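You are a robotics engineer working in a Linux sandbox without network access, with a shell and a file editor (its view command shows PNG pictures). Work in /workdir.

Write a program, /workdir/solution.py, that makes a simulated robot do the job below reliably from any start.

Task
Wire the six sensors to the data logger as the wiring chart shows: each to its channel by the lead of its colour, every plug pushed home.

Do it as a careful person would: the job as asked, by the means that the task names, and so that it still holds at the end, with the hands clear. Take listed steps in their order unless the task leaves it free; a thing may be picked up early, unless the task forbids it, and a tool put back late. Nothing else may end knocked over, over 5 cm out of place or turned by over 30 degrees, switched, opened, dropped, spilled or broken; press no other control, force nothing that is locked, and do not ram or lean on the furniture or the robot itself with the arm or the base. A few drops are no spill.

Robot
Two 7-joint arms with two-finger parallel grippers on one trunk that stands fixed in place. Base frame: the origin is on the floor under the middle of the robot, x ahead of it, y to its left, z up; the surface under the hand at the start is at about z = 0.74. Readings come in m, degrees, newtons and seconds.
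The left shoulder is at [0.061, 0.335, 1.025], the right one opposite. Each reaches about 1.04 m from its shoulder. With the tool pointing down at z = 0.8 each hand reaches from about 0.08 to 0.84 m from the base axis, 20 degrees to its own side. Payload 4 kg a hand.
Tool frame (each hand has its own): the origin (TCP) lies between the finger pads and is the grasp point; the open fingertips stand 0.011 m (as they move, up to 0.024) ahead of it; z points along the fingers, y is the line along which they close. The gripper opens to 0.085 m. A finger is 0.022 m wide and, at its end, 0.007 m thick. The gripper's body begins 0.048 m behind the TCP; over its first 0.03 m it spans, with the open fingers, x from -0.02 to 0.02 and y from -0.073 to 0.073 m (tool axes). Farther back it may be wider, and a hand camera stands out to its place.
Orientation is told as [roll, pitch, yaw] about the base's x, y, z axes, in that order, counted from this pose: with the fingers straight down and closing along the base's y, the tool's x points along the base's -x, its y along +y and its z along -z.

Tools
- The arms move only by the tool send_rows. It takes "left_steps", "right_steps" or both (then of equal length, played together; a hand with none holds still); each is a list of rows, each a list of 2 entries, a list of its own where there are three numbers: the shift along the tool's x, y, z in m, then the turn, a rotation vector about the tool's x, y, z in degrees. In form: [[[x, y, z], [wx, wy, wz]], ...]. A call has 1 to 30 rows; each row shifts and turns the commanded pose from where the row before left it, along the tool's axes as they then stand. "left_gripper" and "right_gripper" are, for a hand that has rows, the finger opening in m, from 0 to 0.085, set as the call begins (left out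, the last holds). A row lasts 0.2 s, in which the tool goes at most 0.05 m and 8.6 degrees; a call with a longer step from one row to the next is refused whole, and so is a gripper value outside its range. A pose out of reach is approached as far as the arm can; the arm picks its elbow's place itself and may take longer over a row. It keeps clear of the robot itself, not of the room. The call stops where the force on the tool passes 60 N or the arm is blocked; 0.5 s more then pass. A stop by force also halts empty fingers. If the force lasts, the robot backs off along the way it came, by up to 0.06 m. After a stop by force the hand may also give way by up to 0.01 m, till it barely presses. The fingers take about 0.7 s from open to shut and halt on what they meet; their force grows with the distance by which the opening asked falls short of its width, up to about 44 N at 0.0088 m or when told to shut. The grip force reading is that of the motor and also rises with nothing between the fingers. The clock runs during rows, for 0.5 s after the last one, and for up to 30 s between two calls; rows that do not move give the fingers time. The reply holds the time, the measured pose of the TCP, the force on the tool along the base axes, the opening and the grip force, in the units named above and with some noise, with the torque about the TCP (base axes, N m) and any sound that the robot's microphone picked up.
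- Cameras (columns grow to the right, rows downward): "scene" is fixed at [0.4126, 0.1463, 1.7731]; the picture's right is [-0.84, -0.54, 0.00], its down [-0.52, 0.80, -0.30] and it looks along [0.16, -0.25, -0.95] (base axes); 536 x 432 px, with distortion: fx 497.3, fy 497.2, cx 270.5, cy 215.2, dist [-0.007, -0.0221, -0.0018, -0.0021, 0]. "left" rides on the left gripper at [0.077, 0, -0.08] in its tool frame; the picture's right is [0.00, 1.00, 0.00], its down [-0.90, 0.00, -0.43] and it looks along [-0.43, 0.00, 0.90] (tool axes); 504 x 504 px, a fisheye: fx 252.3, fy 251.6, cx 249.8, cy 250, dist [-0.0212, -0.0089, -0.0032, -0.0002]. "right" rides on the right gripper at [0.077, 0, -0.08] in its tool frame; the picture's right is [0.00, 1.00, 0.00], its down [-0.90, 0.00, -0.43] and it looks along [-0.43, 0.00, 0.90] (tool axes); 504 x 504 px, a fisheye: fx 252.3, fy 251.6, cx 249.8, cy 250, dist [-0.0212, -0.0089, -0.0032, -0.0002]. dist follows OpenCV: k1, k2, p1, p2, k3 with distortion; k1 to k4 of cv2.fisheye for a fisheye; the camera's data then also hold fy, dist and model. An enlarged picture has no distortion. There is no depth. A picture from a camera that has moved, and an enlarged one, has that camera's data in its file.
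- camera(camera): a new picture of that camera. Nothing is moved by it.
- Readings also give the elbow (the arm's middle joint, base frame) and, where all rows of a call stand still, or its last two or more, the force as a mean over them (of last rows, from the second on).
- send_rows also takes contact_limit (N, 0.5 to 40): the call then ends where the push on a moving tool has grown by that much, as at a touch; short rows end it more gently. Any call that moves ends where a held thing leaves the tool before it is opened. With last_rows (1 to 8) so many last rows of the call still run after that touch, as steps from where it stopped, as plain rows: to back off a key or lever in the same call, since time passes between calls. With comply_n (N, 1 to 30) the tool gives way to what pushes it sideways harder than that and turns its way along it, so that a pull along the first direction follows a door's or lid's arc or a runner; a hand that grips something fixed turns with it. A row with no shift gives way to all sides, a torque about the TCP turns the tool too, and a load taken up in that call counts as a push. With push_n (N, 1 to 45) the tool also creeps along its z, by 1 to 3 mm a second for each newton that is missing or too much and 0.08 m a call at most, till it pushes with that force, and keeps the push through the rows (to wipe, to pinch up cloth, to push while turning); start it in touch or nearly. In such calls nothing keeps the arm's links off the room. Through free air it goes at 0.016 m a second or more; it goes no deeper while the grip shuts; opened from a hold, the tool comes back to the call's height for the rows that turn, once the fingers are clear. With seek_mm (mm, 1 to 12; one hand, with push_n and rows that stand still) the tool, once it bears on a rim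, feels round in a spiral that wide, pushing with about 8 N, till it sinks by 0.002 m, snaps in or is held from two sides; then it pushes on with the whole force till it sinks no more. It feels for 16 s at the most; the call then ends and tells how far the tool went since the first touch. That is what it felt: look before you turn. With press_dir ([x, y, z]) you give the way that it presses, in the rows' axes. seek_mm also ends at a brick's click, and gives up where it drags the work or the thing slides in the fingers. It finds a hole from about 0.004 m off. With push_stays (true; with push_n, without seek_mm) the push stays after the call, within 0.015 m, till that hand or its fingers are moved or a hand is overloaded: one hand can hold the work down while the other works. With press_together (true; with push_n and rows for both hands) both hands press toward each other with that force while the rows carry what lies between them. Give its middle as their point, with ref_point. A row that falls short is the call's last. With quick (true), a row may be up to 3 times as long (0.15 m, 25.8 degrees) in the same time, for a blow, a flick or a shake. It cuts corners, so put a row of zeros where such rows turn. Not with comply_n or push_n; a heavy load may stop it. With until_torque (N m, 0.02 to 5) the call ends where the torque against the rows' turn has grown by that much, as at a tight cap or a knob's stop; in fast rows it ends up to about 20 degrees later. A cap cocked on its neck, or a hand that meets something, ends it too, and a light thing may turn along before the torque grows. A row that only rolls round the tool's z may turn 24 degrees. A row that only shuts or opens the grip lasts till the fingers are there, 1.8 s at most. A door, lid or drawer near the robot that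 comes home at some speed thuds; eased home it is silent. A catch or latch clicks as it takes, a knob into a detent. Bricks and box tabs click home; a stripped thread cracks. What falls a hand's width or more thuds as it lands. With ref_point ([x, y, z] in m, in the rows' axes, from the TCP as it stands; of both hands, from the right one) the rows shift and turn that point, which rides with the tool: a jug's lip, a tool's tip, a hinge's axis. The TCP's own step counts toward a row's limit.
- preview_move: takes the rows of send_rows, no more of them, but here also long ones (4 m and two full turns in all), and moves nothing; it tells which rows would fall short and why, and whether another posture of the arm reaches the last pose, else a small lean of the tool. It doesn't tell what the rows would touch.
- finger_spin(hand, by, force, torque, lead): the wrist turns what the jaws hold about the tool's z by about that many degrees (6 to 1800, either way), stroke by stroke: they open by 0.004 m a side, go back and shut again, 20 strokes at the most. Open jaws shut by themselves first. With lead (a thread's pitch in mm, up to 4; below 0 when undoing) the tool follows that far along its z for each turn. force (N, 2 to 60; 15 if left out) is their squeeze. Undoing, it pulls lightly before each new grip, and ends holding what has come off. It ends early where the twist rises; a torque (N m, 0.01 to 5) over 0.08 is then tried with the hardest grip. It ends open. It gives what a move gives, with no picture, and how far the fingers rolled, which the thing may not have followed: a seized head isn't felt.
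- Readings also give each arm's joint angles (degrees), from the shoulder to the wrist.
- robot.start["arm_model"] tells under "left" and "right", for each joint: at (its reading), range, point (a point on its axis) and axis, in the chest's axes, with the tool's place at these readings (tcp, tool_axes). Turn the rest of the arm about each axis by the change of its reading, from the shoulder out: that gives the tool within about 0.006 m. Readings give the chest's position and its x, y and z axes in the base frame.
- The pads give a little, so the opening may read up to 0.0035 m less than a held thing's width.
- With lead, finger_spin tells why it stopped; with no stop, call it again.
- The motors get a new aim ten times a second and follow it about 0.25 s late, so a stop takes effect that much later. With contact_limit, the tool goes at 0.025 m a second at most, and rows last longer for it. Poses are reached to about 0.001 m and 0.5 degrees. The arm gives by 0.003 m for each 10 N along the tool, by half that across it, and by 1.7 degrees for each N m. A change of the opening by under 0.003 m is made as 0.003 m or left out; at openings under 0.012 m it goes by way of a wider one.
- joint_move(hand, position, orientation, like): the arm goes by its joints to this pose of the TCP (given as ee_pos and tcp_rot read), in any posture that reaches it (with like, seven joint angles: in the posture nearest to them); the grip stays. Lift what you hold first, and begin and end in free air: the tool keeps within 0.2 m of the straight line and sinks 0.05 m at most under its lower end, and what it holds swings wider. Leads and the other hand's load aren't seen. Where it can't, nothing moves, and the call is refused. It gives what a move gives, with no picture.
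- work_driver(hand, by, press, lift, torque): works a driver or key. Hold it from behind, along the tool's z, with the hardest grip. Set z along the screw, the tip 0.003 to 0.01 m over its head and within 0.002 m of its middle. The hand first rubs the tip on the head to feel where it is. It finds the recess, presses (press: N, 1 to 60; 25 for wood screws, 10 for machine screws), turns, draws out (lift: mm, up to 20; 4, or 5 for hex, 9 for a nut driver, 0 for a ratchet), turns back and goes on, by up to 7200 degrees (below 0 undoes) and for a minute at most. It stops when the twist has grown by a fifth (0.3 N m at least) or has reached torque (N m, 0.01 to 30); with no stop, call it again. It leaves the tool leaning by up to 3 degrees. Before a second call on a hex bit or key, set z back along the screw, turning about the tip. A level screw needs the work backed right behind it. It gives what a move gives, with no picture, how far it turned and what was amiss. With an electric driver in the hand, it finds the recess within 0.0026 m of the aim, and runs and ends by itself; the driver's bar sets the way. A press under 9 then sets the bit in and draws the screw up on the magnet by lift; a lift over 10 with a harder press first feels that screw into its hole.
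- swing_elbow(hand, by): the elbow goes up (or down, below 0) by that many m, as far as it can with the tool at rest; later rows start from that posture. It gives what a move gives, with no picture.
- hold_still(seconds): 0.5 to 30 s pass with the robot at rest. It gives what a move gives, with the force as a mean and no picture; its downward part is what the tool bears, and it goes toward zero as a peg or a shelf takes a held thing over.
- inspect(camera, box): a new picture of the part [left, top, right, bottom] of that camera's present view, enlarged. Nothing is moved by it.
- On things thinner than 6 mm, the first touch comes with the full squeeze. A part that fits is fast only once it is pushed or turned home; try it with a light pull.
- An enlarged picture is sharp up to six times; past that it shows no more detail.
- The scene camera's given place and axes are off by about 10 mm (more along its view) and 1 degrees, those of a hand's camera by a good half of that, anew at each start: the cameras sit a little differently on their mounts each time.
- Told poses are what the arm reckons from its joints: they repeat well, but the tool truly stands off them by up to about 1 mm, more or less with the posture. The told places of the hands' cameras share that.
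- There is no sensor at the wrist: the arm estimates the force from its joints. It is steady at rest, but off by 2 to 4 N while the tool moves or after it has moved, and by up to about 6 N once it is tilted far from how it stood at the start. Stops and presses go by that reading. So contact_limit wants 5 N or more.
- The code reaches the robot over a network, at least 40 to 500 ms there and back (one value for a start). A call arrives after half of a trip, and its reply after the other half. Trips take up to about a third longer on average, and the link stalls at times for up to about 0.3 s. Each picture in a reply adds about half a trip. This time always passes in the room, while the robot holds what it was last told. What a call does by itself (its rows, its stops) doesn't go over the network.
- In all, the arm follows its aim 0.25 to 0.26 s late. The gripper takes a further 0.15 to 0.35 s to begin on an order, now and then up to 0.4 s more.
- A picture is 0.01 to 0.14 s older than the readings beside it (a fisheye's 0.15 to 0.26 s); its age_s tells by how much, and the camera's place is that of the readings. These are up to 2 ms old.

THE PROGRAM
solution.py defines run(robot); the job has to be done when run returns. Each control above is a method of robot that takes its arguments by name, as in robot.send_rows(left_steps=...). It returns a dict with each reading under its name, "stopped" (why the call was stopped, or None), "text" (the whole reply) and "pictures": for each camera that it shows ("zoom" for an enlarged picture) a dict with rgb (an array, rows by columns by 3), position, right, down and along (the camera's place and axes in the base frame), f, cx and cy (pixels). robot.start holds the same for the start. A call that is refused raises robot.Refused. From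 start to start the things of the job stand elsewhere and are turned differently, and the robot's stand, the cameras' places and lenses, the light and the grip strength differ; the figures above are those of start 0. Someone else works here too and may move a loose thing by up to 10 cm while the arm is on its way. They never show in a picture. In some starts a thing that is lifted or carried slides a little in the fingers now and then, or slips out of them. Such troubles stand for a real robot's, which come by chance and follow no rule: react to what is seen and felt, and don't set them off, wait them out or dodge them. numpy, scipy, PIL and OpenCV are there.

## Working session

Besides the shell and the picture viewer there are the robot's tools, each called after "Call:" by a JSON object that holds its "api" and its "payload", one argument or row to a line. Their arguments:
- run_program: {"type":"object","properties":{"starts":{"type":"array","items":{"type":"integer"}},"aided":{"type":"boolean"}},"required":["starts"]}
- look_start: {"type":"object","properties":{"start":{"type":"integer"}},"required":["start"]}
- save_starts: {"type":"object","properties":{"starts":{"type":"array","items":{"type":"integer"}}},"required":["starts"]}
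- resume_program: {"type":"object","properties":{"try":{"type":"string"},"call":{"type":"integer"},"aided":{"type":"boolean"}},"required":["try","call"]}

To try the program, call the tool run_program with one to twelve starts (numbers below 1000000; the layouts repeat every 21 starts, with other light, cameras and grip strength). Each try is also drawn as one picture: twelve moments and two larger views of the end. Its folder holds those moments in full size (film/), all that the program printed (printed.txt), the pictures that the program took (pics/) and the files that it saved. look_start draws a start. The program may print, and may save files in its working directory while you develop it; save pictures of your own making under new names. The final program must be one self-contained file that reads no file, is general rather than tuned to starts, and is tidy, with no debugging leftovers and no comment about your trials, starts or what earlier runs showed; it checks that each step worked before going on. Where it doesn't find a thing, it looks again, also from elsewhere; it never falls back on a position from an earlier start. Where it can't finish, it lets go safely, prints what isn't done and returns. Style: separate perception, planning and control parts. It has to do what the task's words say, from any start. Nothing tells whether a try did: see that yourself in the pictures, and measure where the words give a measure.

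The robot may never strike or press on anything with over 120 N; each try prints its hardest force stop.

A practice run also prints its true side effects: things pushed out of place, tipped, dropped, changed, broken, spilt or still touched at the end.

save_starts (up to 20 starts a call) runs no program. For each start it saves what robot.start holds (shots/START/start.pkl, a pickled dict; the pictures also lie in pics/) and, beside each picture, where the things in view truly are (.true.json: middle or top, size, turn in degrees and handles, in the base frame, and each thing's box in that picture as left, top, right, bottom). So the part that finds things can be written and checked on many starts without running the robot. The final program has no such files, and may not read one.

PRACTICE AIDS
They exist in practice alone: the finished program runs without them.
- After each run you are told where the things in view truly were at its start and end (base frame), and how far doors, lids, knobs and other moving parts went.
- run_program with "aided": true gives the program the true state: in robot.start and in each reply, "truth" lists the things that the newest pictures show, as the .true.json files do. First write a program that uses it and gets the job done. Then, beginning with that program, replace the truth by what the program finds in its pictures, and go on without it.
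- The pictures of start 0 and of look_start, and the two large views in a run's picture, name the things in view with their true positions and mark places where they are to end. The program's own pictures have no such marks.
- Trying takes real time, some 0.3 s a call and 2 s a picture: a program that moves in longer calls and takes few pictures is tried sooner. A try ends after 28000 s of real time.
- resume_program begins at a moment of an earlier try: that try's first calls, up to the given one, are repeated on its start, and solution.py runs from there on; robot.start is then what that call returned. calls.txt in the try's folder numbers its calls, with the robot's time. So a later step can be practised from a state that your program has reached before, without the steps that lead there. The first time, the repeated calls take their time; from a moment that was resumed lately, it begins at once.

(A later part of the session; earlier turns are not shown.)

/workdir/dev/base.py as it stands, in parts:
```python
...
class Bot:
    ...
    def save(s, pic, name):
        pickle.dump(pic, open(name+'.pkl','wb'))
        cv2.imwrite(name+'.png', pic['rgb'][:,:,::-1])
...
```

View /workdir/tmp/end79.png

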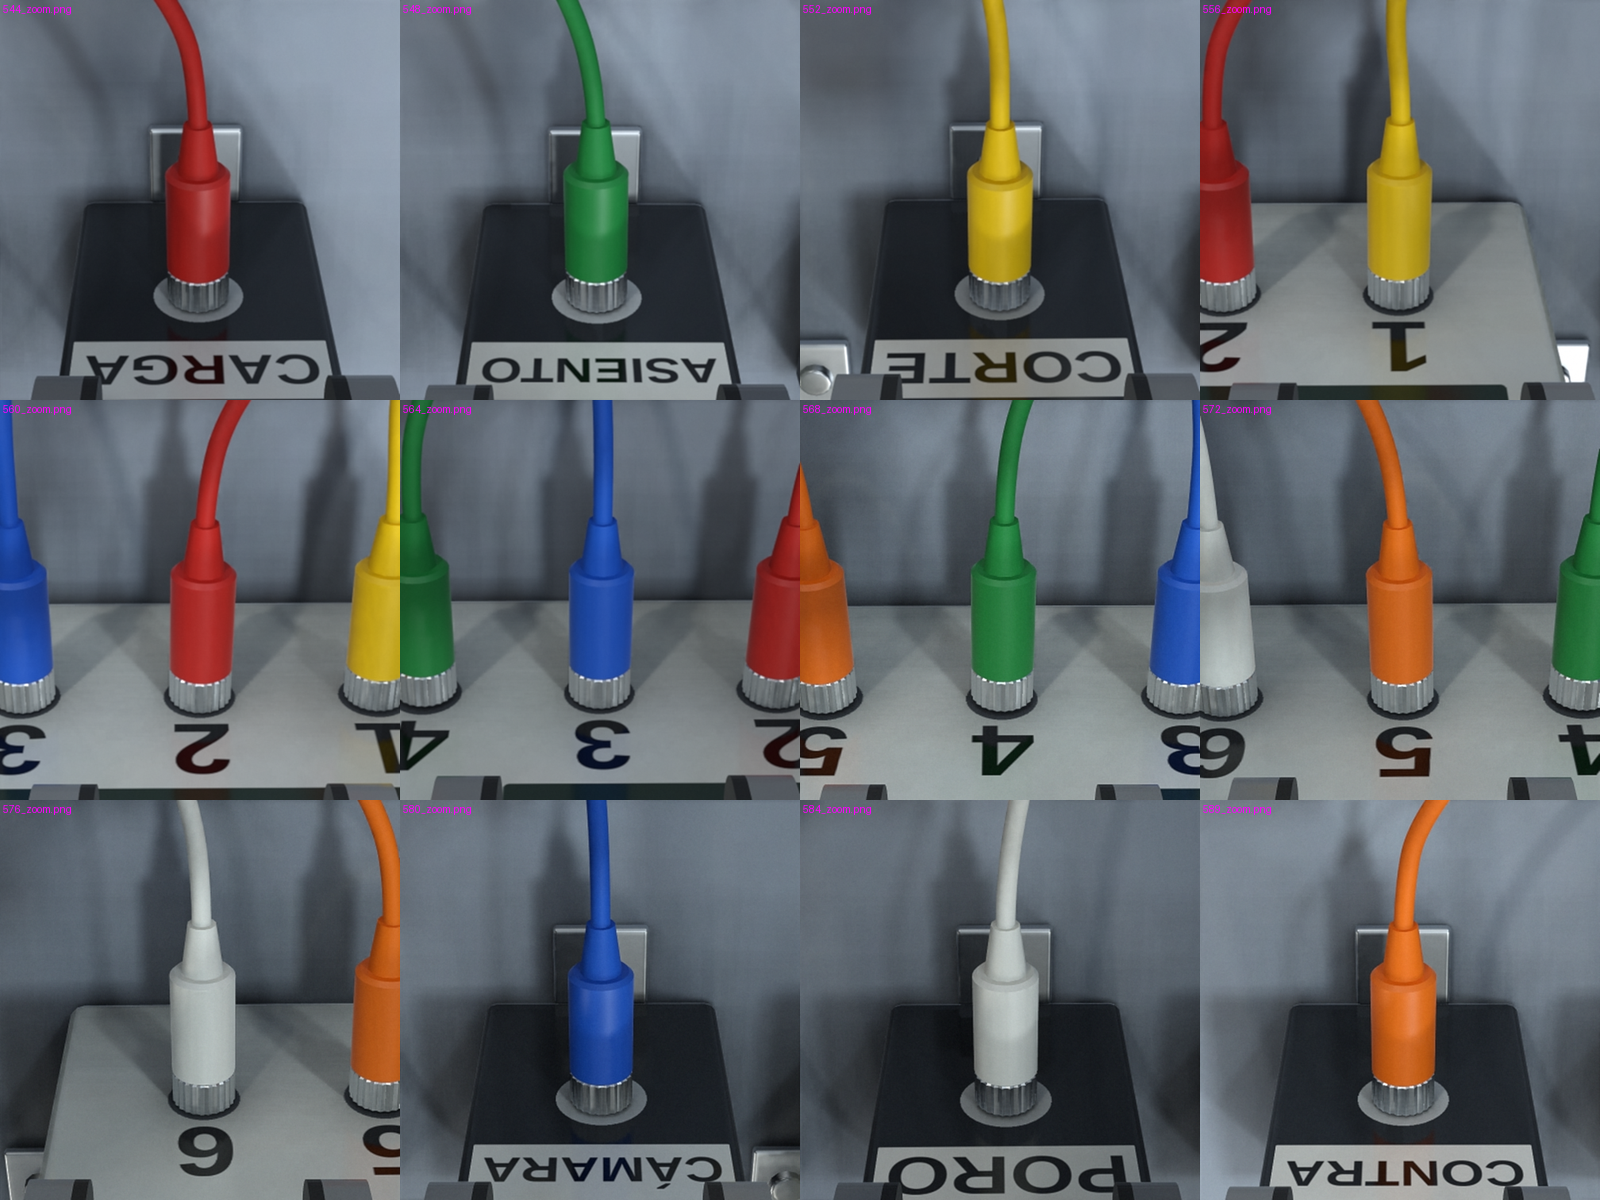

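```bash
cd /workdir && cat > dev/orange.py <<'E'
import glob
from PIL import Image, ImageDraw
starts=[20,64,66,67,68,71,72,73,74,76,79,82]
W=260
S=Image.new('RGB',(W*6,W*4))
for k,s in enumerate(starts):
    fs=sorted(glob.glob(f'/workdir/runs/029_start{s}/pics/*_zoom.png'))[-12:]
    for j,idx in enumerate((7,11)):
        i=Image.open(fs[idx]).convert('RGB').resize((W,W),Image.LANCZOS)
        ImageDraw.Draw(i).text((3,3),f'start {s}',fill=(255,0,255))
        n=2*k+j; S.paste(i,((n%6)*W,(n//6)*W))
S.save('/workdir/tmp/orange.png')
T=Image.new('RGB',(400*4,322*3))
for k,s in enumerate(starts):
    f=sorted(glob.glob(f'/workdir/runs/029_start{s}/film/*.png'))[-1]
    i=Image.open(f).convert('RGB').resize((400,322),Image.LANCZOS); ImageDraw.Draw(i).text((3,3),f'start {s}',fill=(255,0,255))
    T.paste(i,((k%4)*400,(k//4)*322))
T.save('/workdir/tmp/ends.png')
E
python dev/orange.py; for s in 20 64 66 67 68 71 72 73 74 76 79 82; do echo "$s: $(awk '{$1="";$2="";$3=""; print}' runs/029_start$s/calls.txt | sort | uniq -c | tr '\n' ';')"; cmp runs/029_start$s/solution.py solution.py; done; sed -n 1334,1490p solution.py
```

```text
20:     148    inspect;      2    joint_move;     61    preview_move;    359    send_rows;
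64:     129    inspect;      2    joint_move;     55    preview_move;    309    send_rows;
66:     147    inspect;      2    joint_move;     61    preview_move;    342    send_rows;
67:     141    inspect;      2    joint_move;     59    preview_move;    331    send_rows;
68:     141    inspect;      3    joint_move;     59    preview_move;    336    send_rows;
71:     147    inspect;      2    joint_move;     61    preview_move;    349    send_rows;
72:     153    inspect;      2    joint_move;     63    preview_move;    349    send_rows;
73:     143    inspect;      2    joint_move;     59    preview_move;    346    send_rows;
74:     153    inspect;      2    joint_move;     63    preview_move;    359    send_rows;
76:     141    inspect;      2    joint_move;     59    preview_move;    327    send_rows;
79:     141    inspect;      2    joint_move;     59    preview_move;    333    send_rows;
82:     129    inspect;      2    joint_move;     55    preview_move;    309    send_rows;

MAX_ROWS = 30
WIDE_OPEN = 0.085
RELEASE_OPENING = 0.024
TOUCH_FORCE = 8.0
SNAG_FORCE = 12.0
# Ways to get the fingers off a lead, tried in turn: (opening, turn on the way up, most force).
RELEASES = [(RELEASE_OPENING, 0.0, SNAG_FORCE), (0.05, 0.0, SNAG_FORCE), (CABLE_OPENING, 40.0, SNAG_FORCE),
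            (CABLE_OPENING, -40.0, SNAG_FORCE), (RELEASE_OPENING, 0.0, 35.0)]
PLUG_WIDTHS = (0.012, 0.0148)
CABLE_WIDTHS = (0.0008, 0.0085)
LIMBER_POSTURE = [-70.0, 35.0, -90.0, 78.0, -145.0, -100.0, -25.0]


class Arms:
    """Both arms: moves along waypoints, the grippers, and the hand cameras."""

    def __init__(self, robot):
        self.robot = robot
        self.reading = robot.start
        self.lens = {hand: robot.start["pictures"][hand] for hand in HANDS}
        self.mount_error = {hand: np.zeros(6) for hand in HANDS}
        self.aim = {hand: Pose(np.zeros(3)) for hand in HANDS}
        self.aim = {hand: self.pose(hand) for hand in HANDS}
        self.grip = {hand: WIDE_OPEN for hand in HANDS}
        self.heard = Counter()

    def pose(self, hand):
        axes = Rotation.from_euler("xyz", self.reading[hand + "_tcp_rot"], degrees=True).as_matrix() @ TOOL_DOWN
        return Pose.from_axes(self.reading[hand + "_ee_pos"], axes, self.aim[hand].yaw)

    def opening(self, hand):
        return self.reading[hand + "_opening"]

    @staticmethod
    def _steps(start, waypoints, step, turn):
        """The poses, one a row, that lead through the waypoints."""
        poses = [start]
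        for goal in waypoints:
            last = poses[-1]
            count = int(np.ceil(max(np.linalg.norm(goal.position - last.position) / step, last.angle_to(goal) / turn)))
            poses += [last.towards(goal, (i + 1) / count) for i in range(count)]
        return poses

    @staticmethod
    def _rows(poses):
        return [[a.to_tool(b.position).tolist(),
                 Rotation.from_matrix(a.axes.T @ b.axes).as_rotvec(degrees=True).tolist()]
                for a, b in zip(poses, poses[1:])]

    def _tracks(self, paths, step, turn, settle=0):
        tracks = {hand: self._steps(self.aim[hand], path, step, turn) for hand, path in paths.items()}
        length = max(2, max(len(track) for track in tracks.values()) + settle)
        return {hand: track + track[-1:] * (length - len(track)) for hand, track in tracks.items()}

    def can_follow(self, paths):
        """Whether each hand could go through its waypoints."""
        tracks = self._tracks(paths, 0.5, 60.0)
        try:
            reply = self.robot.preview_move(**{hand + "_steps": self._rows(track) for hand, track in tracks.items()})
        except self.robot.Refused:
            return False
        return "fall short" not in reply["text"]

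    def move(self, paths, step=0.045, turn=8.0, settle=0, grip=None, **options):
        """Move each hand through its waypoints. Returns whether that ran without a stop."""
        tracks = self._tracks(paths, step, turn, settle)
        if grip is not None:
            self.grip.update({hand: grip for hand in paths})
            options.update({hand + "_gripper": grip for hand in paths})
        for first in range(0, max(len(track) for track in tracks.values()) - 1, MAX_ROWS):
            pieces = {hand: track[first:first + MAX_ROWS + 1] for hand, track in tracks.items()}
            self.reading = self.robot.send_rows(
                **{hand + "_steps": self._rows(piece) for hand, piece in pieces.items()}, **options)
            self.heard.update(sound for sound in ("snap", "pop") if sound in str(self.reading.get("heard")))
            self.aim.update({hand: piece[-1] for hand, piece in pieces.items()})
            if self.reading["stopped"]:
                self.aim.update({hand: self.pose(hand) for hand in paths})
                return False
        return True

    def go(self, paths, **options):
        """Move through free air and come to rest. Returns whether every hand arrived."""
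        for _ in range(2):
            if not self.move(paths, settle=2, **options):
                return False
            self.aim.update({hand: self.pose(hand) for hand in paths})
            paths = {hand: path[-1:] for hand, path in paths.items()
                     if np.linalg.norm(self.aim[hand].position - path[-1].position) > 0.004
                     or self.aim[hand].angle_to(path[-1]) > 2.5}
            if not paths:
                return True
        return False

    def is_limber(self, hand):
        """Whether an arm has its elbow out and its wrist turned over, which lets the hand turn far to both sides."""
        angles = self.reading[hand + "_joint angles"]
        return angles[1] > 5.0 and -160.0 < angles[2] < 10.0 and angles[4] < -60.0

    def limber_up(self, hand, pose):
        """Go to a pose in free air by the joints, into that posture."""
        orientation = Rotation.from_matrix(pose.axes @ TOOL_DOWN).as_euler("xyz", degrees=True)
        try:
            self.reading = self.robot.joint_move(hand=hand, position=pose.position.tolist(),
                                                 orientation=orientation.tolist(), like=LIMBER_POSTURE)
        except self.robot.Refused:
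            return
        self.aim[hand] = self.pose(hand)

    def carry(self, hand, waypoints):
        """Move a held lead. Returns False if it snags or is lost."""
        return self.go({hand: waypoints}, step=0.02, contact_limit=SNAG_FORCE)

    def lower(self, hand, pose):
        """Go down to a pose, or to a touch before it. Returns how far above it the hand ends."""
        self.move({hand: [pose]}, step=0.004, settle=1, contact_limit=TOUCH_FORCE)
        return self.pose(hand).position[2] - pose.position[2]

    def shut(self, hand):
        self.move({hand: []}, grip=0.0, settle=3)

    def holds(self, hand, widths):
        return widths[0] < self.opening(hand) < widths[1]

    def let_go(self, hand, height):
        """Unload the arm, open the fingers and go straight up. If a cable hangs on, go back and work it off."""
        start = self.pose(hand)
        top = start.at_height(max(height, start.position[2]))
        for opening, turn, force in RELEASES:
            self.move({hand: [start]}, step=0.005)
            self.move({hand: []}, grip=opening, settle=3)
            if self.move({hand: [replace(top, yaw=top.yaw + turn)]}, step=0.02, settle=2, contact_limit=force):
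                break
        self.aim[hand] = self.pose(hand)

    def push(self, hand, home, inward):
        """Push a held plug toward its home pose, harder and harder until it snaps in. Returns whether it did."""
        snaps = self.heard["snap"]
        for depth in np.linspace(0.002, MOST_PUSH, 5):
            unstopped = self.move({hand: [home.shifted(inward * depth)]}, step=0.002, settle=1)
            if self.heard["snap"] > snaps or not unstopped:
                break
        return self.heard["snap"] > snaps

    def look(self, hand, points):
        """An enlarged picture by a hand's camera that takes in the points."""
        pose = self.pose(hand)
        right, down, along = (pose.axes @ CAMERA_AXES).T
        lens = dict(self.lens[hand], position=pose.to_base(CAMERA_MOUNT), right=right, down=down, along=along)
        pixels = View(lens, self.mount_error[hand]).project(points).reshape(-1, 2)
        limit = np.array(lens["rgb"].shape[1::-1])
        low, high = np.clip(pixels.min(axis=0), 0, limit), np.clip(pixels.max(axis=0), 0, limit)
        size = np.maximum(high - low, 40)
        low = np.clip((low + high - size) / 2, 0, limit - size)
        box = [int(v) for v in np.round([*low, *(low + size)])]
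        return View(self.robot.inspect(camera=hand, box=box)["pictures"]["zoom"], self.mount_error[hand])
```

View /workdir/tmp/orange.png

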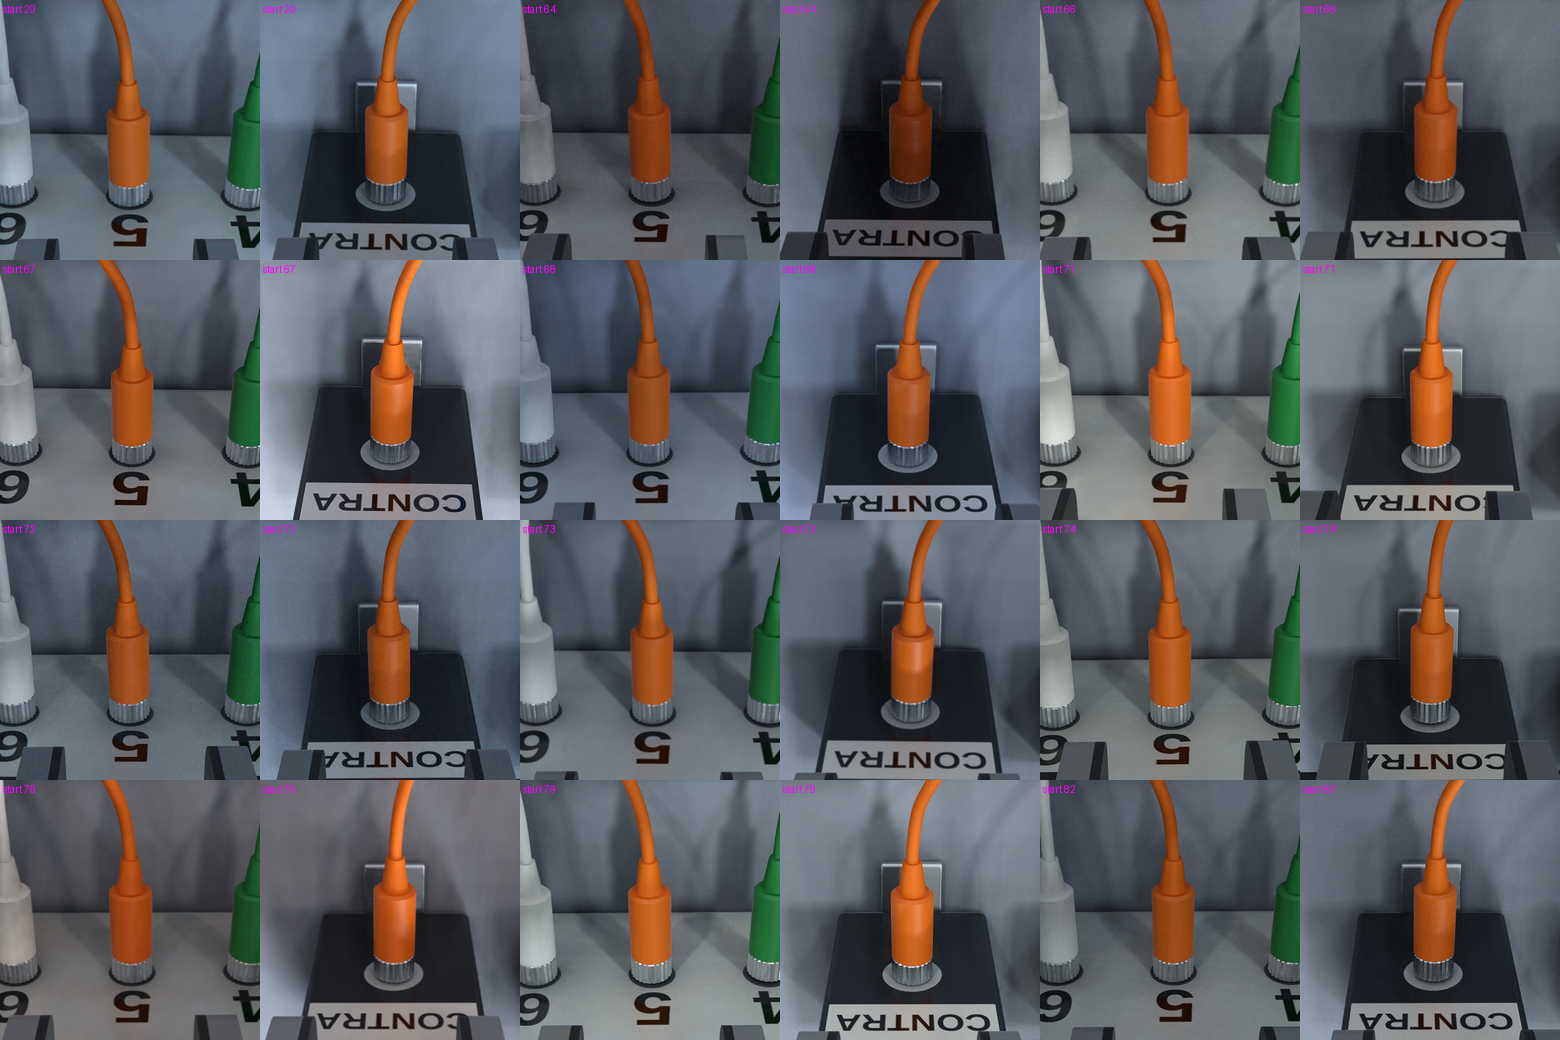

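View /workdir/tmp/ends.png

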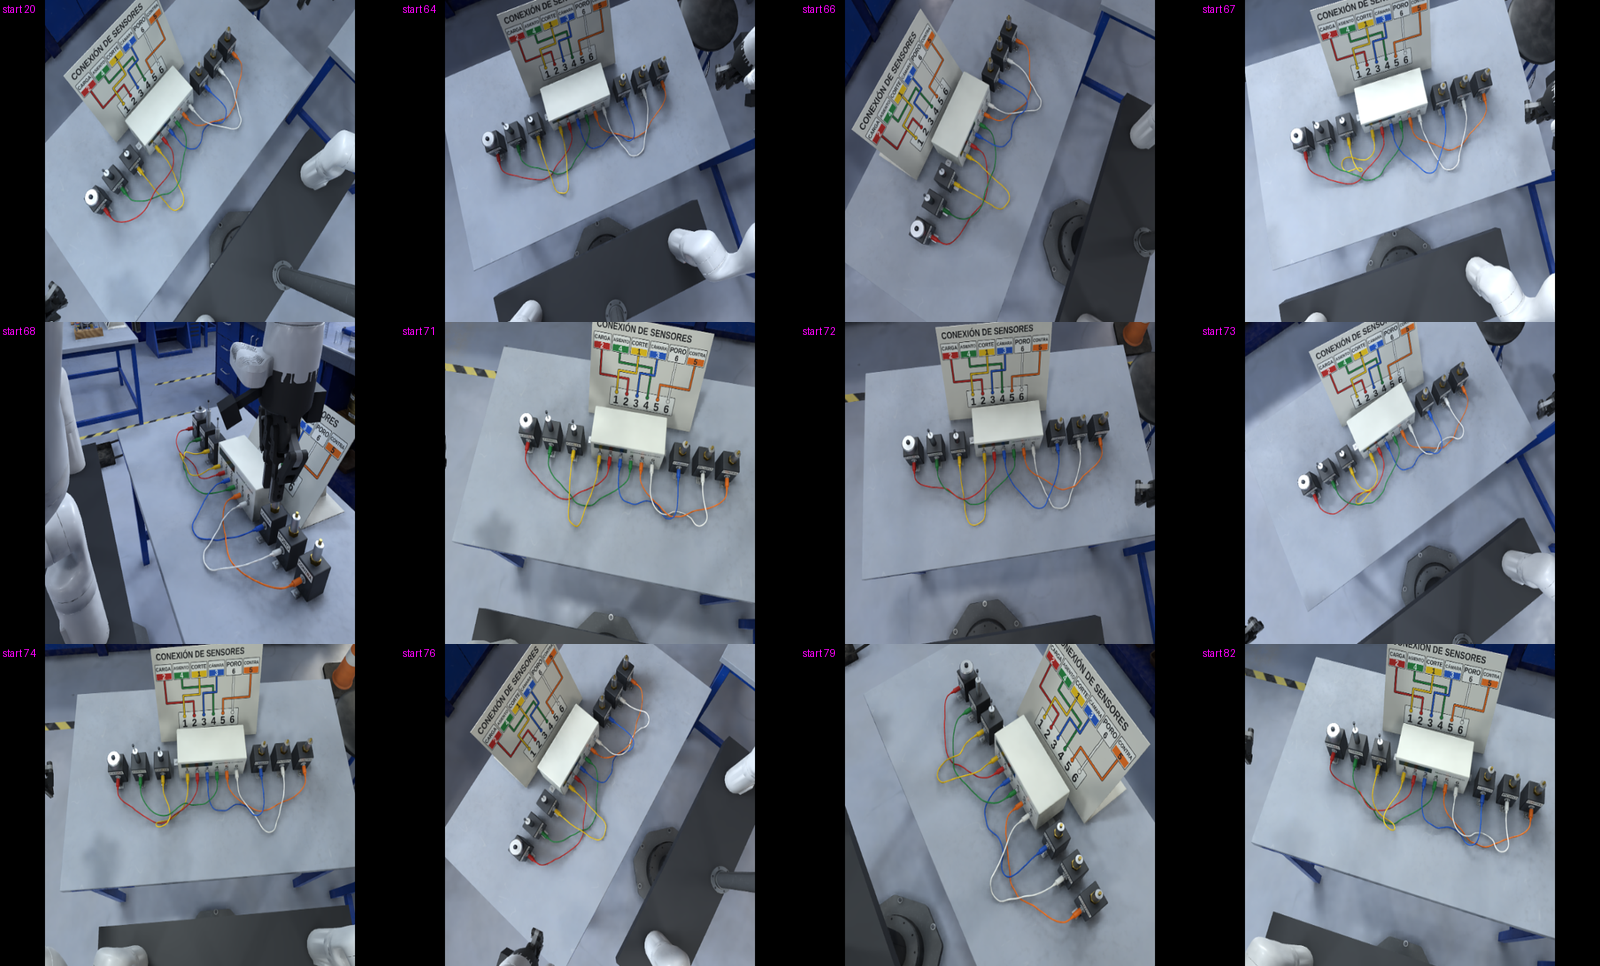

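```bash
cd /workdir && cat > dev/pattern.py <<'E'
import sys,re
for s in sys.argv[1:]:
    calls=[l.split() for l in open(f'/workdir/runs/029_start{s}/calls.txt')]
    code=''.join({'inspect':'I','send_rows':'.','preview_move':'p','joint_move':'J'}[c[3]] for c in calls)
    cuts=[m.start() for m in re.finditer('IIII',code)]
    print('==',s)
    for a,b in zip([0]+cuts,cuts+[len(code)]): print(f'{a+1:4d} {calls[a][1]:>7} {code[a:b]}')
E
python dev/pattern.py 20 73 68; for s in 64 66 67 71 72 74 76 79 82; do python dev/pattern.py $s | awk 'NR>2{print $3}' | sed '$d' | sort | uniq -c | sed "s/^/$s /"; done
```

```text
== 20
   1     2.5 .JJ.IIp..Ip..Ip..Ip..Ip..Ip..I.p..Ip..Ip..Ip..Ip..Ip..I.p..I.
  62   108.6 IIIIp..Ip..I.........
  83   159.5 IIIIp..Ip..I.........
 104   210.7 IIIIp..Ip..I.........
 125   259.4 IIIIp..Ip..I.........
 146   308.7 IIIIp..Ip..I.........
 167   365.1 IIIIp..Ip..I.........
 188   415.2 IIIIp..Ip..I.......I.........
 217   533.4 IIIIp..Ip..I....I.........
 243   585.5 IIIIp..Ip..I.......I.........
 272   695.4 IIIIp..Ip..I....I........
 297   739.0 IIIIp..Ip..I......I.........
 325   833.1 IIIIp..Ip..I....I.........
 351   882.1 IIIIp..Ip..I.......I........
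 379  1004.4 IIIIp..Ip..I....I.........
 405  1053.2 IIIIp..Ip..I......I.........
 433  1146.1 IIIIp..Ip..I....I........
 458  1190.9 IIIIp..Ip..I.......I.........I.........
 497  1313.1 IIIIp..Ip..I....I........p..Ip..Ip..Ip..Ip..Ip..Ip..Ip..Ip..Ip..Ip..Ip..I.
== 73
   1     2.6 .JJ.IIp..Ip..Ip..Ip..Ip..Ip..I.p..Ip..Ip..Ip..Ip..Ip..I.p..I.
  62   109.1 IIIIp..Ip..I.........
  83   160.2 IIIIp..Ip..I.........
 104   213.8 IIIIp..Ip..I.........
 125   262.2 IIIIp..Ip..I.......I.........I......
 161   404.2 IIIIp..Ip..I......I.........
 189   509.1 IIIIp..Ip..I....I.........
 215   556.8 IIIIp..Ip..I.........
 236   600.7 IIIIp..Ip..I......I........
 263   691.5 IIIIp..Ip..I....I.........
 289   741.8 IIIIp..Ip..I.......I.........
 318   857.3 IIIIp..Ip..I....I.........
 344   908.0 IIIIp..Ip..I......I........
 371  1002.4 IIIIp..Ip..I....I........
 396  1050.2 IIIIp..Ip..I.......I........
 424  1168.7 IIIIp..Ip..I....I........
 449  1219.7 IIIIp..Ip..I.......I........
 477  1330.7 IIIIp..Ip..I....I........p..Ip..Ip..Ip..Ip..Ip..Ip..Ip..Ip..Ip..Ip..Ip..I.
== 68
   1     3.1 .JJ.IIp..Ip..Ip..Ip..Ip..Ip..I.p..Ip..Ip..Ip..Ip..Ip..I.p..I.
  62   119.3 IIIIp..Ip..I.........
  83   177.2 IIIIp..Ip..I.........
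 104   231.2 IIIIp..Ip..I.........
 125   287.3 IIIIp..Ip..I.......I.........
 154   403.8 IIIIp..Ip..I....I........
 179   454.8 IIIIp..Ip..I.........
 200   508.3 IIIIp..Ip..I.......I........
 228   633.6 IIIIp..Ip..I....I.........
 254   689.8 IIIIp..Ip..I.........J.
 277   752.8 IIIIp..Ip..I.......I........
 305   863.6 IIIIp..Ip..I....I.........
 331   914.0 IIIIp..Ip..I......I.........
 359  1011.8 IIIIp..Ip..I....I........
 384  1061.2 IIIIp..Ip..I.......I.........
 413  1172.0 IIIIp..Ip..I....I........
 438  1220.2 IIIIp..Ip..I.......I........
 466  1348.4 IIIIp..Ip..I....I........p..Ip..Ip..Ip..Ip..Ip..Ip..Ip..Ip..Ip..Ip..Ip..I.
64       3 IIIIp..Ip..I.........
64       2 IIIIp..Ip..I.......I........
64       2 IIIIp..Ip..I.......I.........
64       1 IIIIp..Ip..I......I........
64       1 IIIIp..Ip..I......I.........
64       1 IIIIp..Ip..I....I........
64       4 IIIIp..Ip..I....I.........
66       6 IIIIp..Ip..I.........
66       4 IIIIp..Ip..I.......I........
66       2 IIIIp..Ip..I......I........
66       4 IIIIp..Ip..I....I........
66       1 IIIIp..Ip..I....I.........
67       5 IIIIp..Ip..I.........
67       1 IIIIp..Ip..I.......I.........
67       4 IIIIp..Ip..I......I........
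67       1 IIIIp..Ip..I......I.........
67       3 IIIIp..Ip..I....I........
67       2 IIIIp..Ip..I....I.........
71       6 IIIIp..Ip..I.........
71       1 IIIIp..Ip..I.......I........
71       2 IIIIp..Ip..I.......I.........
71       3 IIIIp..Ip..I......I.........
71       2 IIIIp..Ip..I....I........
71       3 IIIIp..Ip..I....I.........
72       1 IIIIp..Ip..I.
72       6 IIIIp..Ip..I.........
72       2 IIIIp..Ip..I.......I........
72       1 IIIIp..Ip..I.......I.........
72       2 IIIIp..Ip..I......I........
72       1 IIIIp..Ip..I......I.........
72       4 IIIIp..Ip..I....I........
72       1 IIIIp..Ip..I....I.........
74       7 IIIIp..Ip..I.........
74       1 IIIIp..Ip..I.......I........
74       1 IIIIp..Ip..I.......I.........
74       1 IIIIp..Ip..I......I........
74       3 IIIIp..Ip..I......I.........
74       2 IIIIp..Ip..I....I........
74       3 IIIIp..Ip..I....I.........
76       5 IIIIp..Ip..I.........
76       1 IIIIp..Ip..I.......I........
76       1 IIIIp..Ip..I.......I.........
76       4 IIIIp..Ip..I......I........
76       5 IIIIp..Ip..I....I........
79       5 IIIIp..Ip..I.........
79       2 IIIIp..Ip..I.......I........
79       2 IIIIp..Ip..I.......I.........
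79       1 IIIIp..Ip..I......I........
79       1 IIIIp..Ip..I......I.........
79       4 IIIIp..Ip..I....I........
79       1 IIIIp..Ip..I....I.........
82       3 IIIIp..Ip..I.........
82       2 IIIIp..Ip..I.......I........
82       2 IIIIp..Ip..I.......I.........
82       1 IIIIp..Ip..I......I........
82       1 IIIIp..Ip..I......I.........
82       2 IIIIp..Ip..I....I........
82       3 IIIIp..Ip..I....I.........
```

```bash
cd /workdir && python dev/pattern.py 72 | head -12 && cat > dev/moments.py <<'E'
import glob,sys
from PIL import Image, ImageDraw
def pics(s):
    calls=[l.split() for l in open(f'/workdir/runs/029_start{s}/calls.txt')]
    ins=[int(c[0]) for c in calls if c[3]=='inspect']
    fs=sorted(glob.glob(f'/workdir/runs/029_start{s}/pics/*_zoom.png'))
    print(s,len(ins),len(fs))
    return dict(zip(ins[-len(fs):],fs))
rows=[a.split(':') for a in sys.argv[1:]]
W=400; S=Image.new('RGB',(W*4,W*len(rows)))
for r,(s,a,b) in enumerate(rows):
    P=pics(s); sel=[(n,f) for n,f in P.items() if int(a)<=n<=int(b)][:4]
    for k,(n,f) in enumerate(sel):
        i=Image.open(f).convert('RGB'); i.thumbnail((W,W)); ImageDraw.Draw(i).text((3,3),f'start {s} call {n}',fill=(255,0,255))
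        S.paste(i,(k*W,r*W))
S.save('/workdir/tmp/moments.png')
E
python dev/moments.py 20:462:496 73:129:160; sed -n 458,497p runs/029_start20/calls.txt | tr '\n' ';'; echo; sed -n 125,161p runs/029_start73/calls.txt | tr '\n' ';'
```

```text
== 72
   1     3.5 .J.IIp..Ip..Ip..Ip..Ip..Ip..I.p..Ip..Ip..Ip..Ip..Ip..I.p..I.J.
  63   117.3 IIIIp..Ip..I.........
  84   175.7 IIIIp..Ip..I.........
 105   230.3 IIIIp..Ip..I......I.........
 133   329.4 IIIIp..Ip..I....I........
 158   384.5 IIIIp..Ip..I.........
 179   436.8 IIIIp..Ip..I.......I........
 207   564.3 IIIIp..Ip..I....I.........
 233   616.9 IIIIp..Ip..I.........
 254   669.3 IIIIp..Ip..I......I........
 281   768.8 IIIIp..Ip..I.
20 148 148
73 143 143
458 1190.9 s inspect;459 1191.1 s inspect;460 1191.3 s inspect;461 1191.4 s inspect;462 1192.3 s preview_move;463 1193.9 s send_rows;464 1196.8 s send_rows;465 1196.9 s inspect;466 1197.2 s preview_move;467 1198.4 s send_rows;468 1200.6 s send_rows;469 1200.8 s inspect;470 1203.1 s send_rows;471 1204.8 s send_rows;472 1207.5 s send_rows;473 1230.9 s send_rows;474 1254.0 s send_rows;475 1276.5 s send_rows;476 1280.2 s send_rows;477 1280.3 s inspect;478 1282.5 s send_rows;479 1283.5 s send_rows;480 1285.7 s send_rows;481 1287.2 s send_rows;482 1288.6 s send_rows;483 1290.0 s send_rows;484 1291.4 s send_rows;485 1294.8 s send_rows;486 1295.9 s send_rows;487 1296.0 s inspect;488 1298.3 s send_rows;489 1299.4 s send_rows;490 1301.6 s send_rows;491 1303.0 s send_rows;492 1304.5 s send_rows;493 1305.5 s send_rows;494 1307.1 s send_rows;495 1310.4 s send_rows;496 1313.0 s send_rows;497 1313.1 s inspect;
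125 262.2 s inspect;126 262.5 s inspect;127 262.7 s inspect;128 262.9 s inspect;129 265.1 s preview_move;130 267.0 s send_rows;131 269.9 s send_rows;132 270.0 s inspect;133 270.4 s preview_move;134 271.6 s send_rows;135 273.9 s send_rows;136 274.1 s inspect;137 276.6 s send_rows;138 278.4 s send_rows;139 281.0 s send_rows;140 304.6 s send_rows;141 328.1 s send_rows;142 350.9 s send_rows;143 355.4 s send_rows;144 355.6 s inspect;145 357.9 s send_rows;146 358.9 s send_rows;147 361.2 s send_rows;148 362.6 s send_rows;149 364.1 s send_rows;150 365.5 s send_rows;151 367.0 s send_rows;152 370.6 s send_rows;153 371.6 s send_rows;154 371.8 s inspect;155 382.4 s send_rows;156 387.2 s send_rows;157 388.0 s send_rows;158 390.1 s send_rows;159 401.0 s send_rows;160 404.1 s send_rows;161 404.2 s inspect;
```

View /workdir/tmp/moments.png

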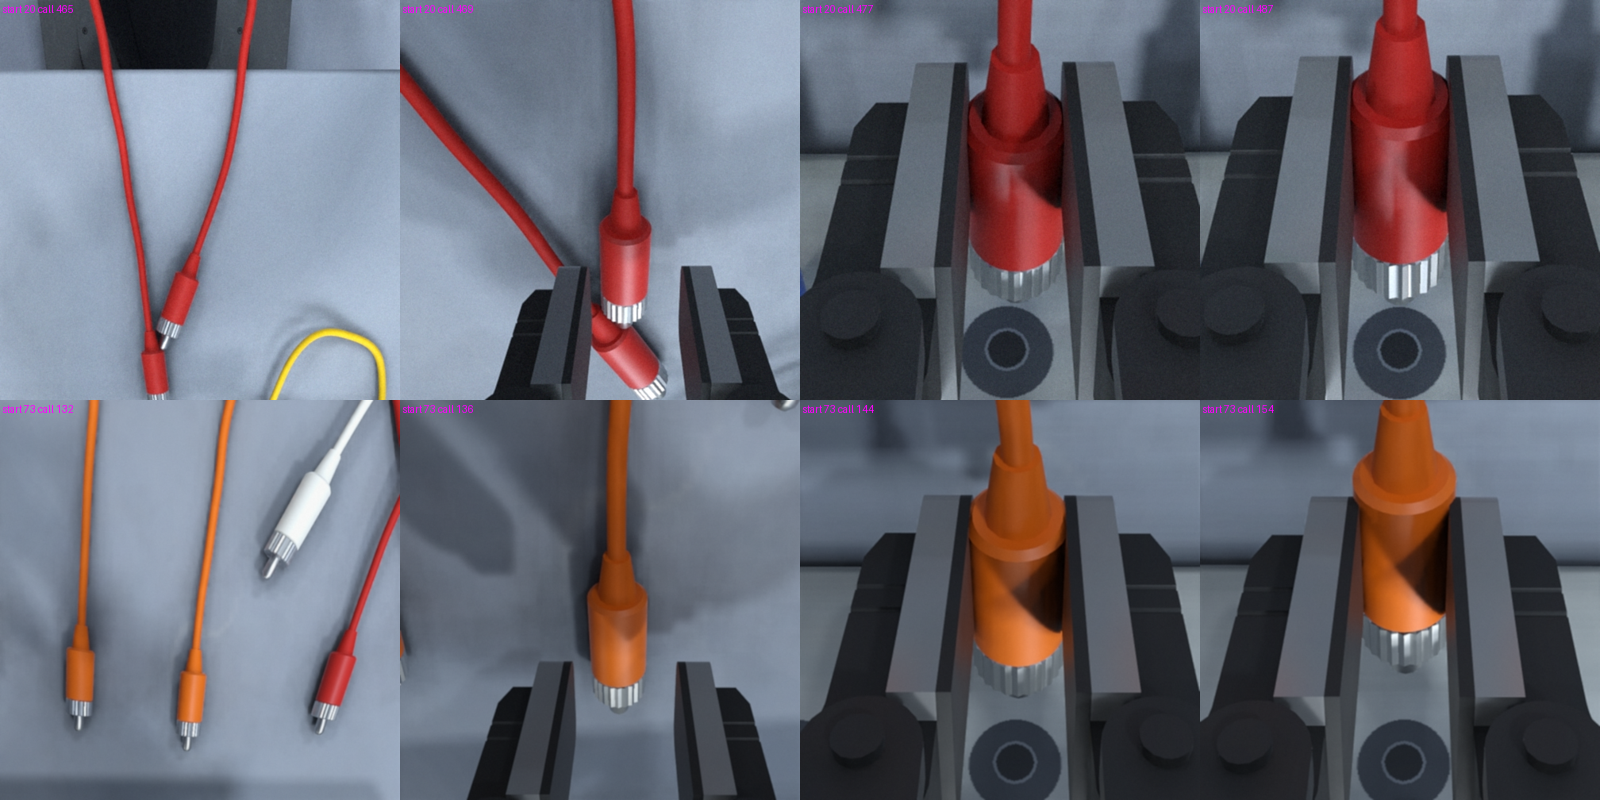

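```bash
cd /workdir && python dev/moments.py 72:281:284 72:285:292 72:293:296 72:297:306 && md5sum solution.py tmp/solution_final_candidate.py
```

```text
72 153 153
72 153 153
72 153 153
72 153 153
fc08a12bac5063e611942f6c6546fc64  solution.py
fc08a12bac5063e611942f6c6546fc64  tmp/solution_final_candidate.py
```

View /workdir/tmp/moments.png

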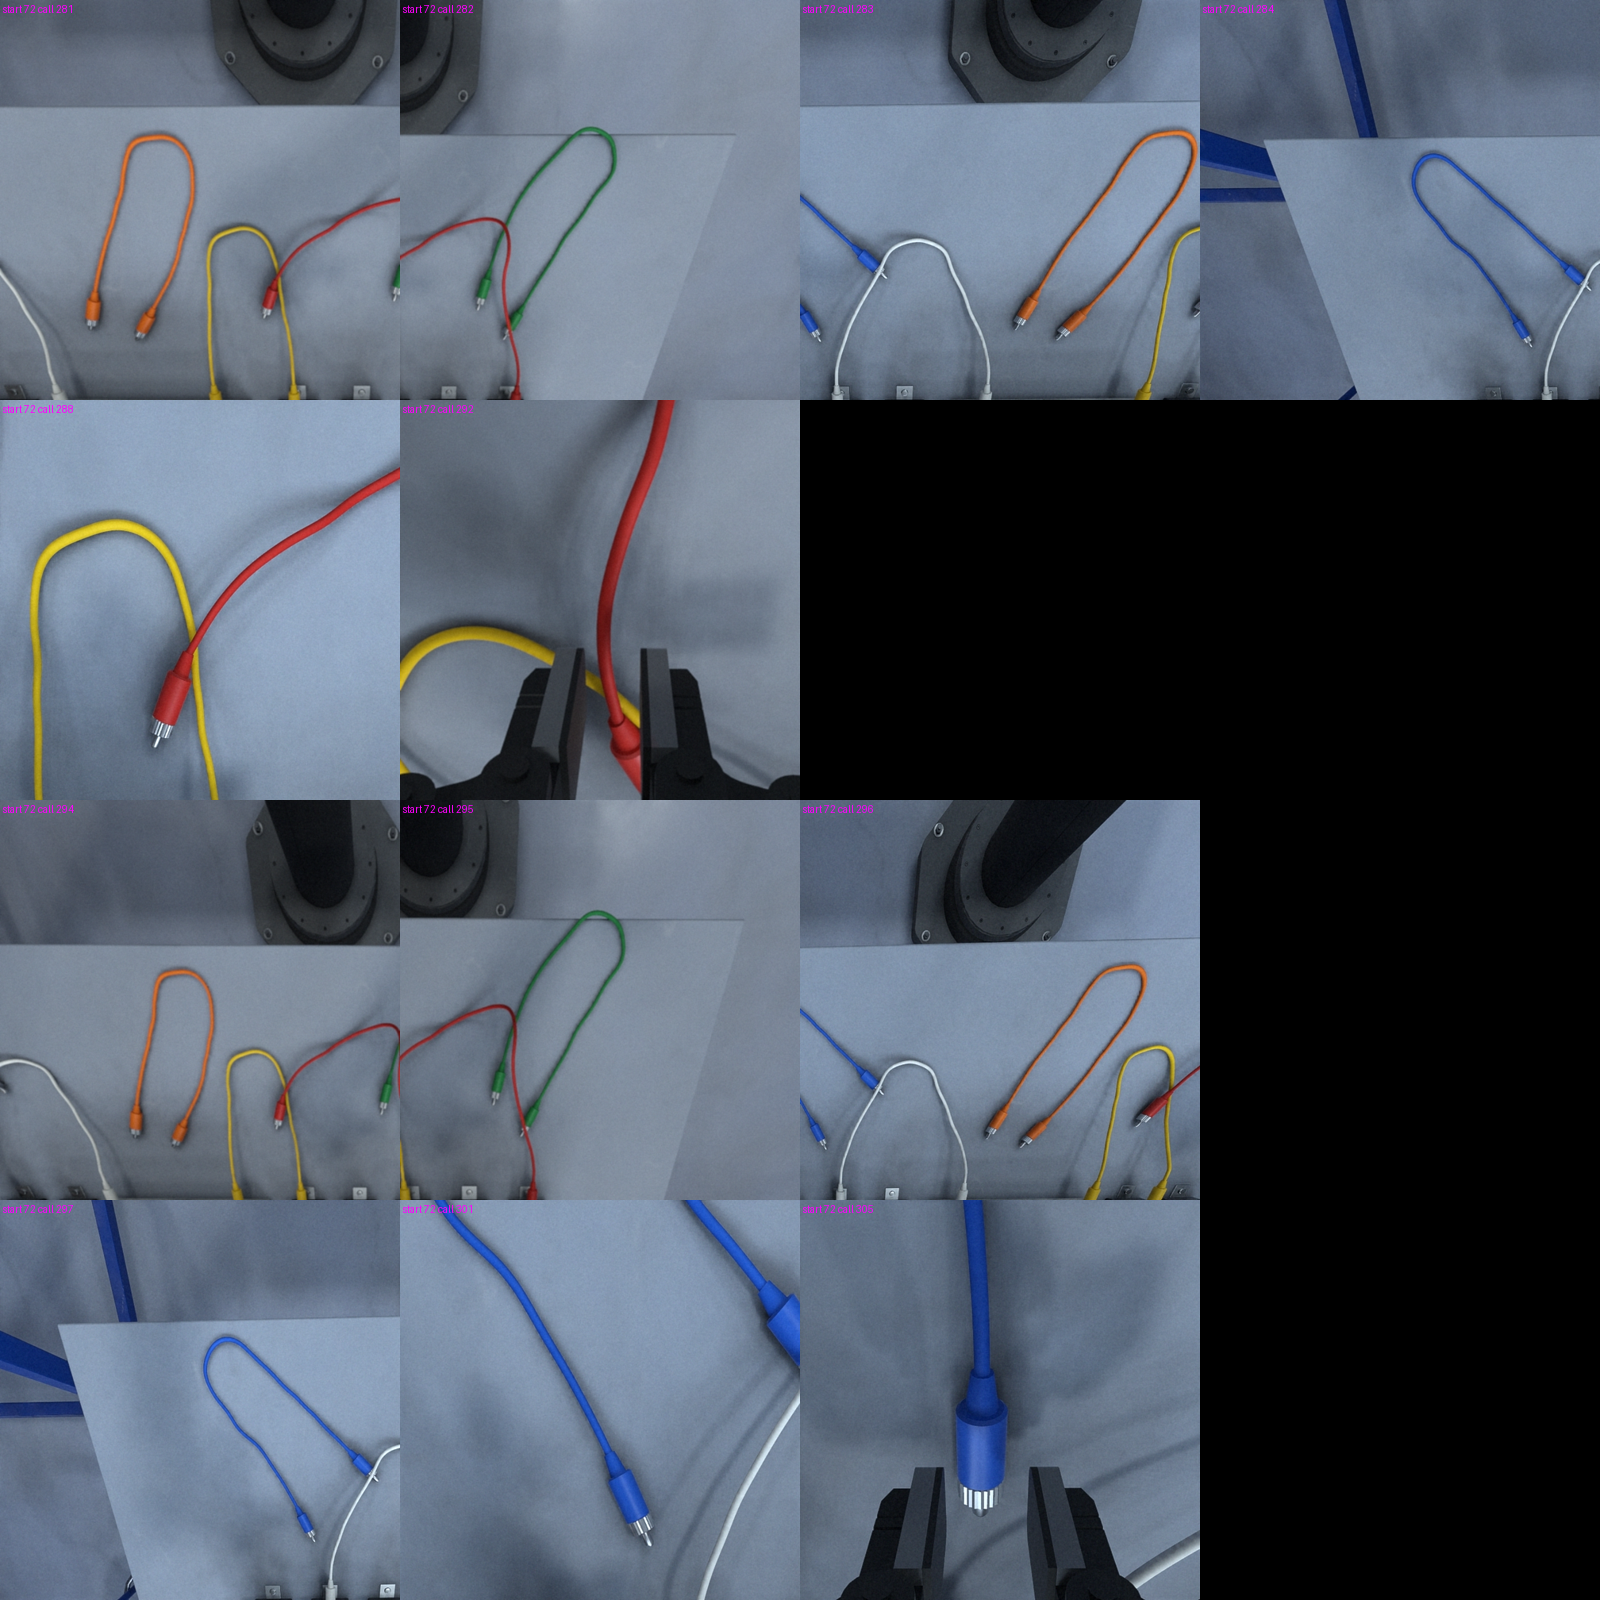

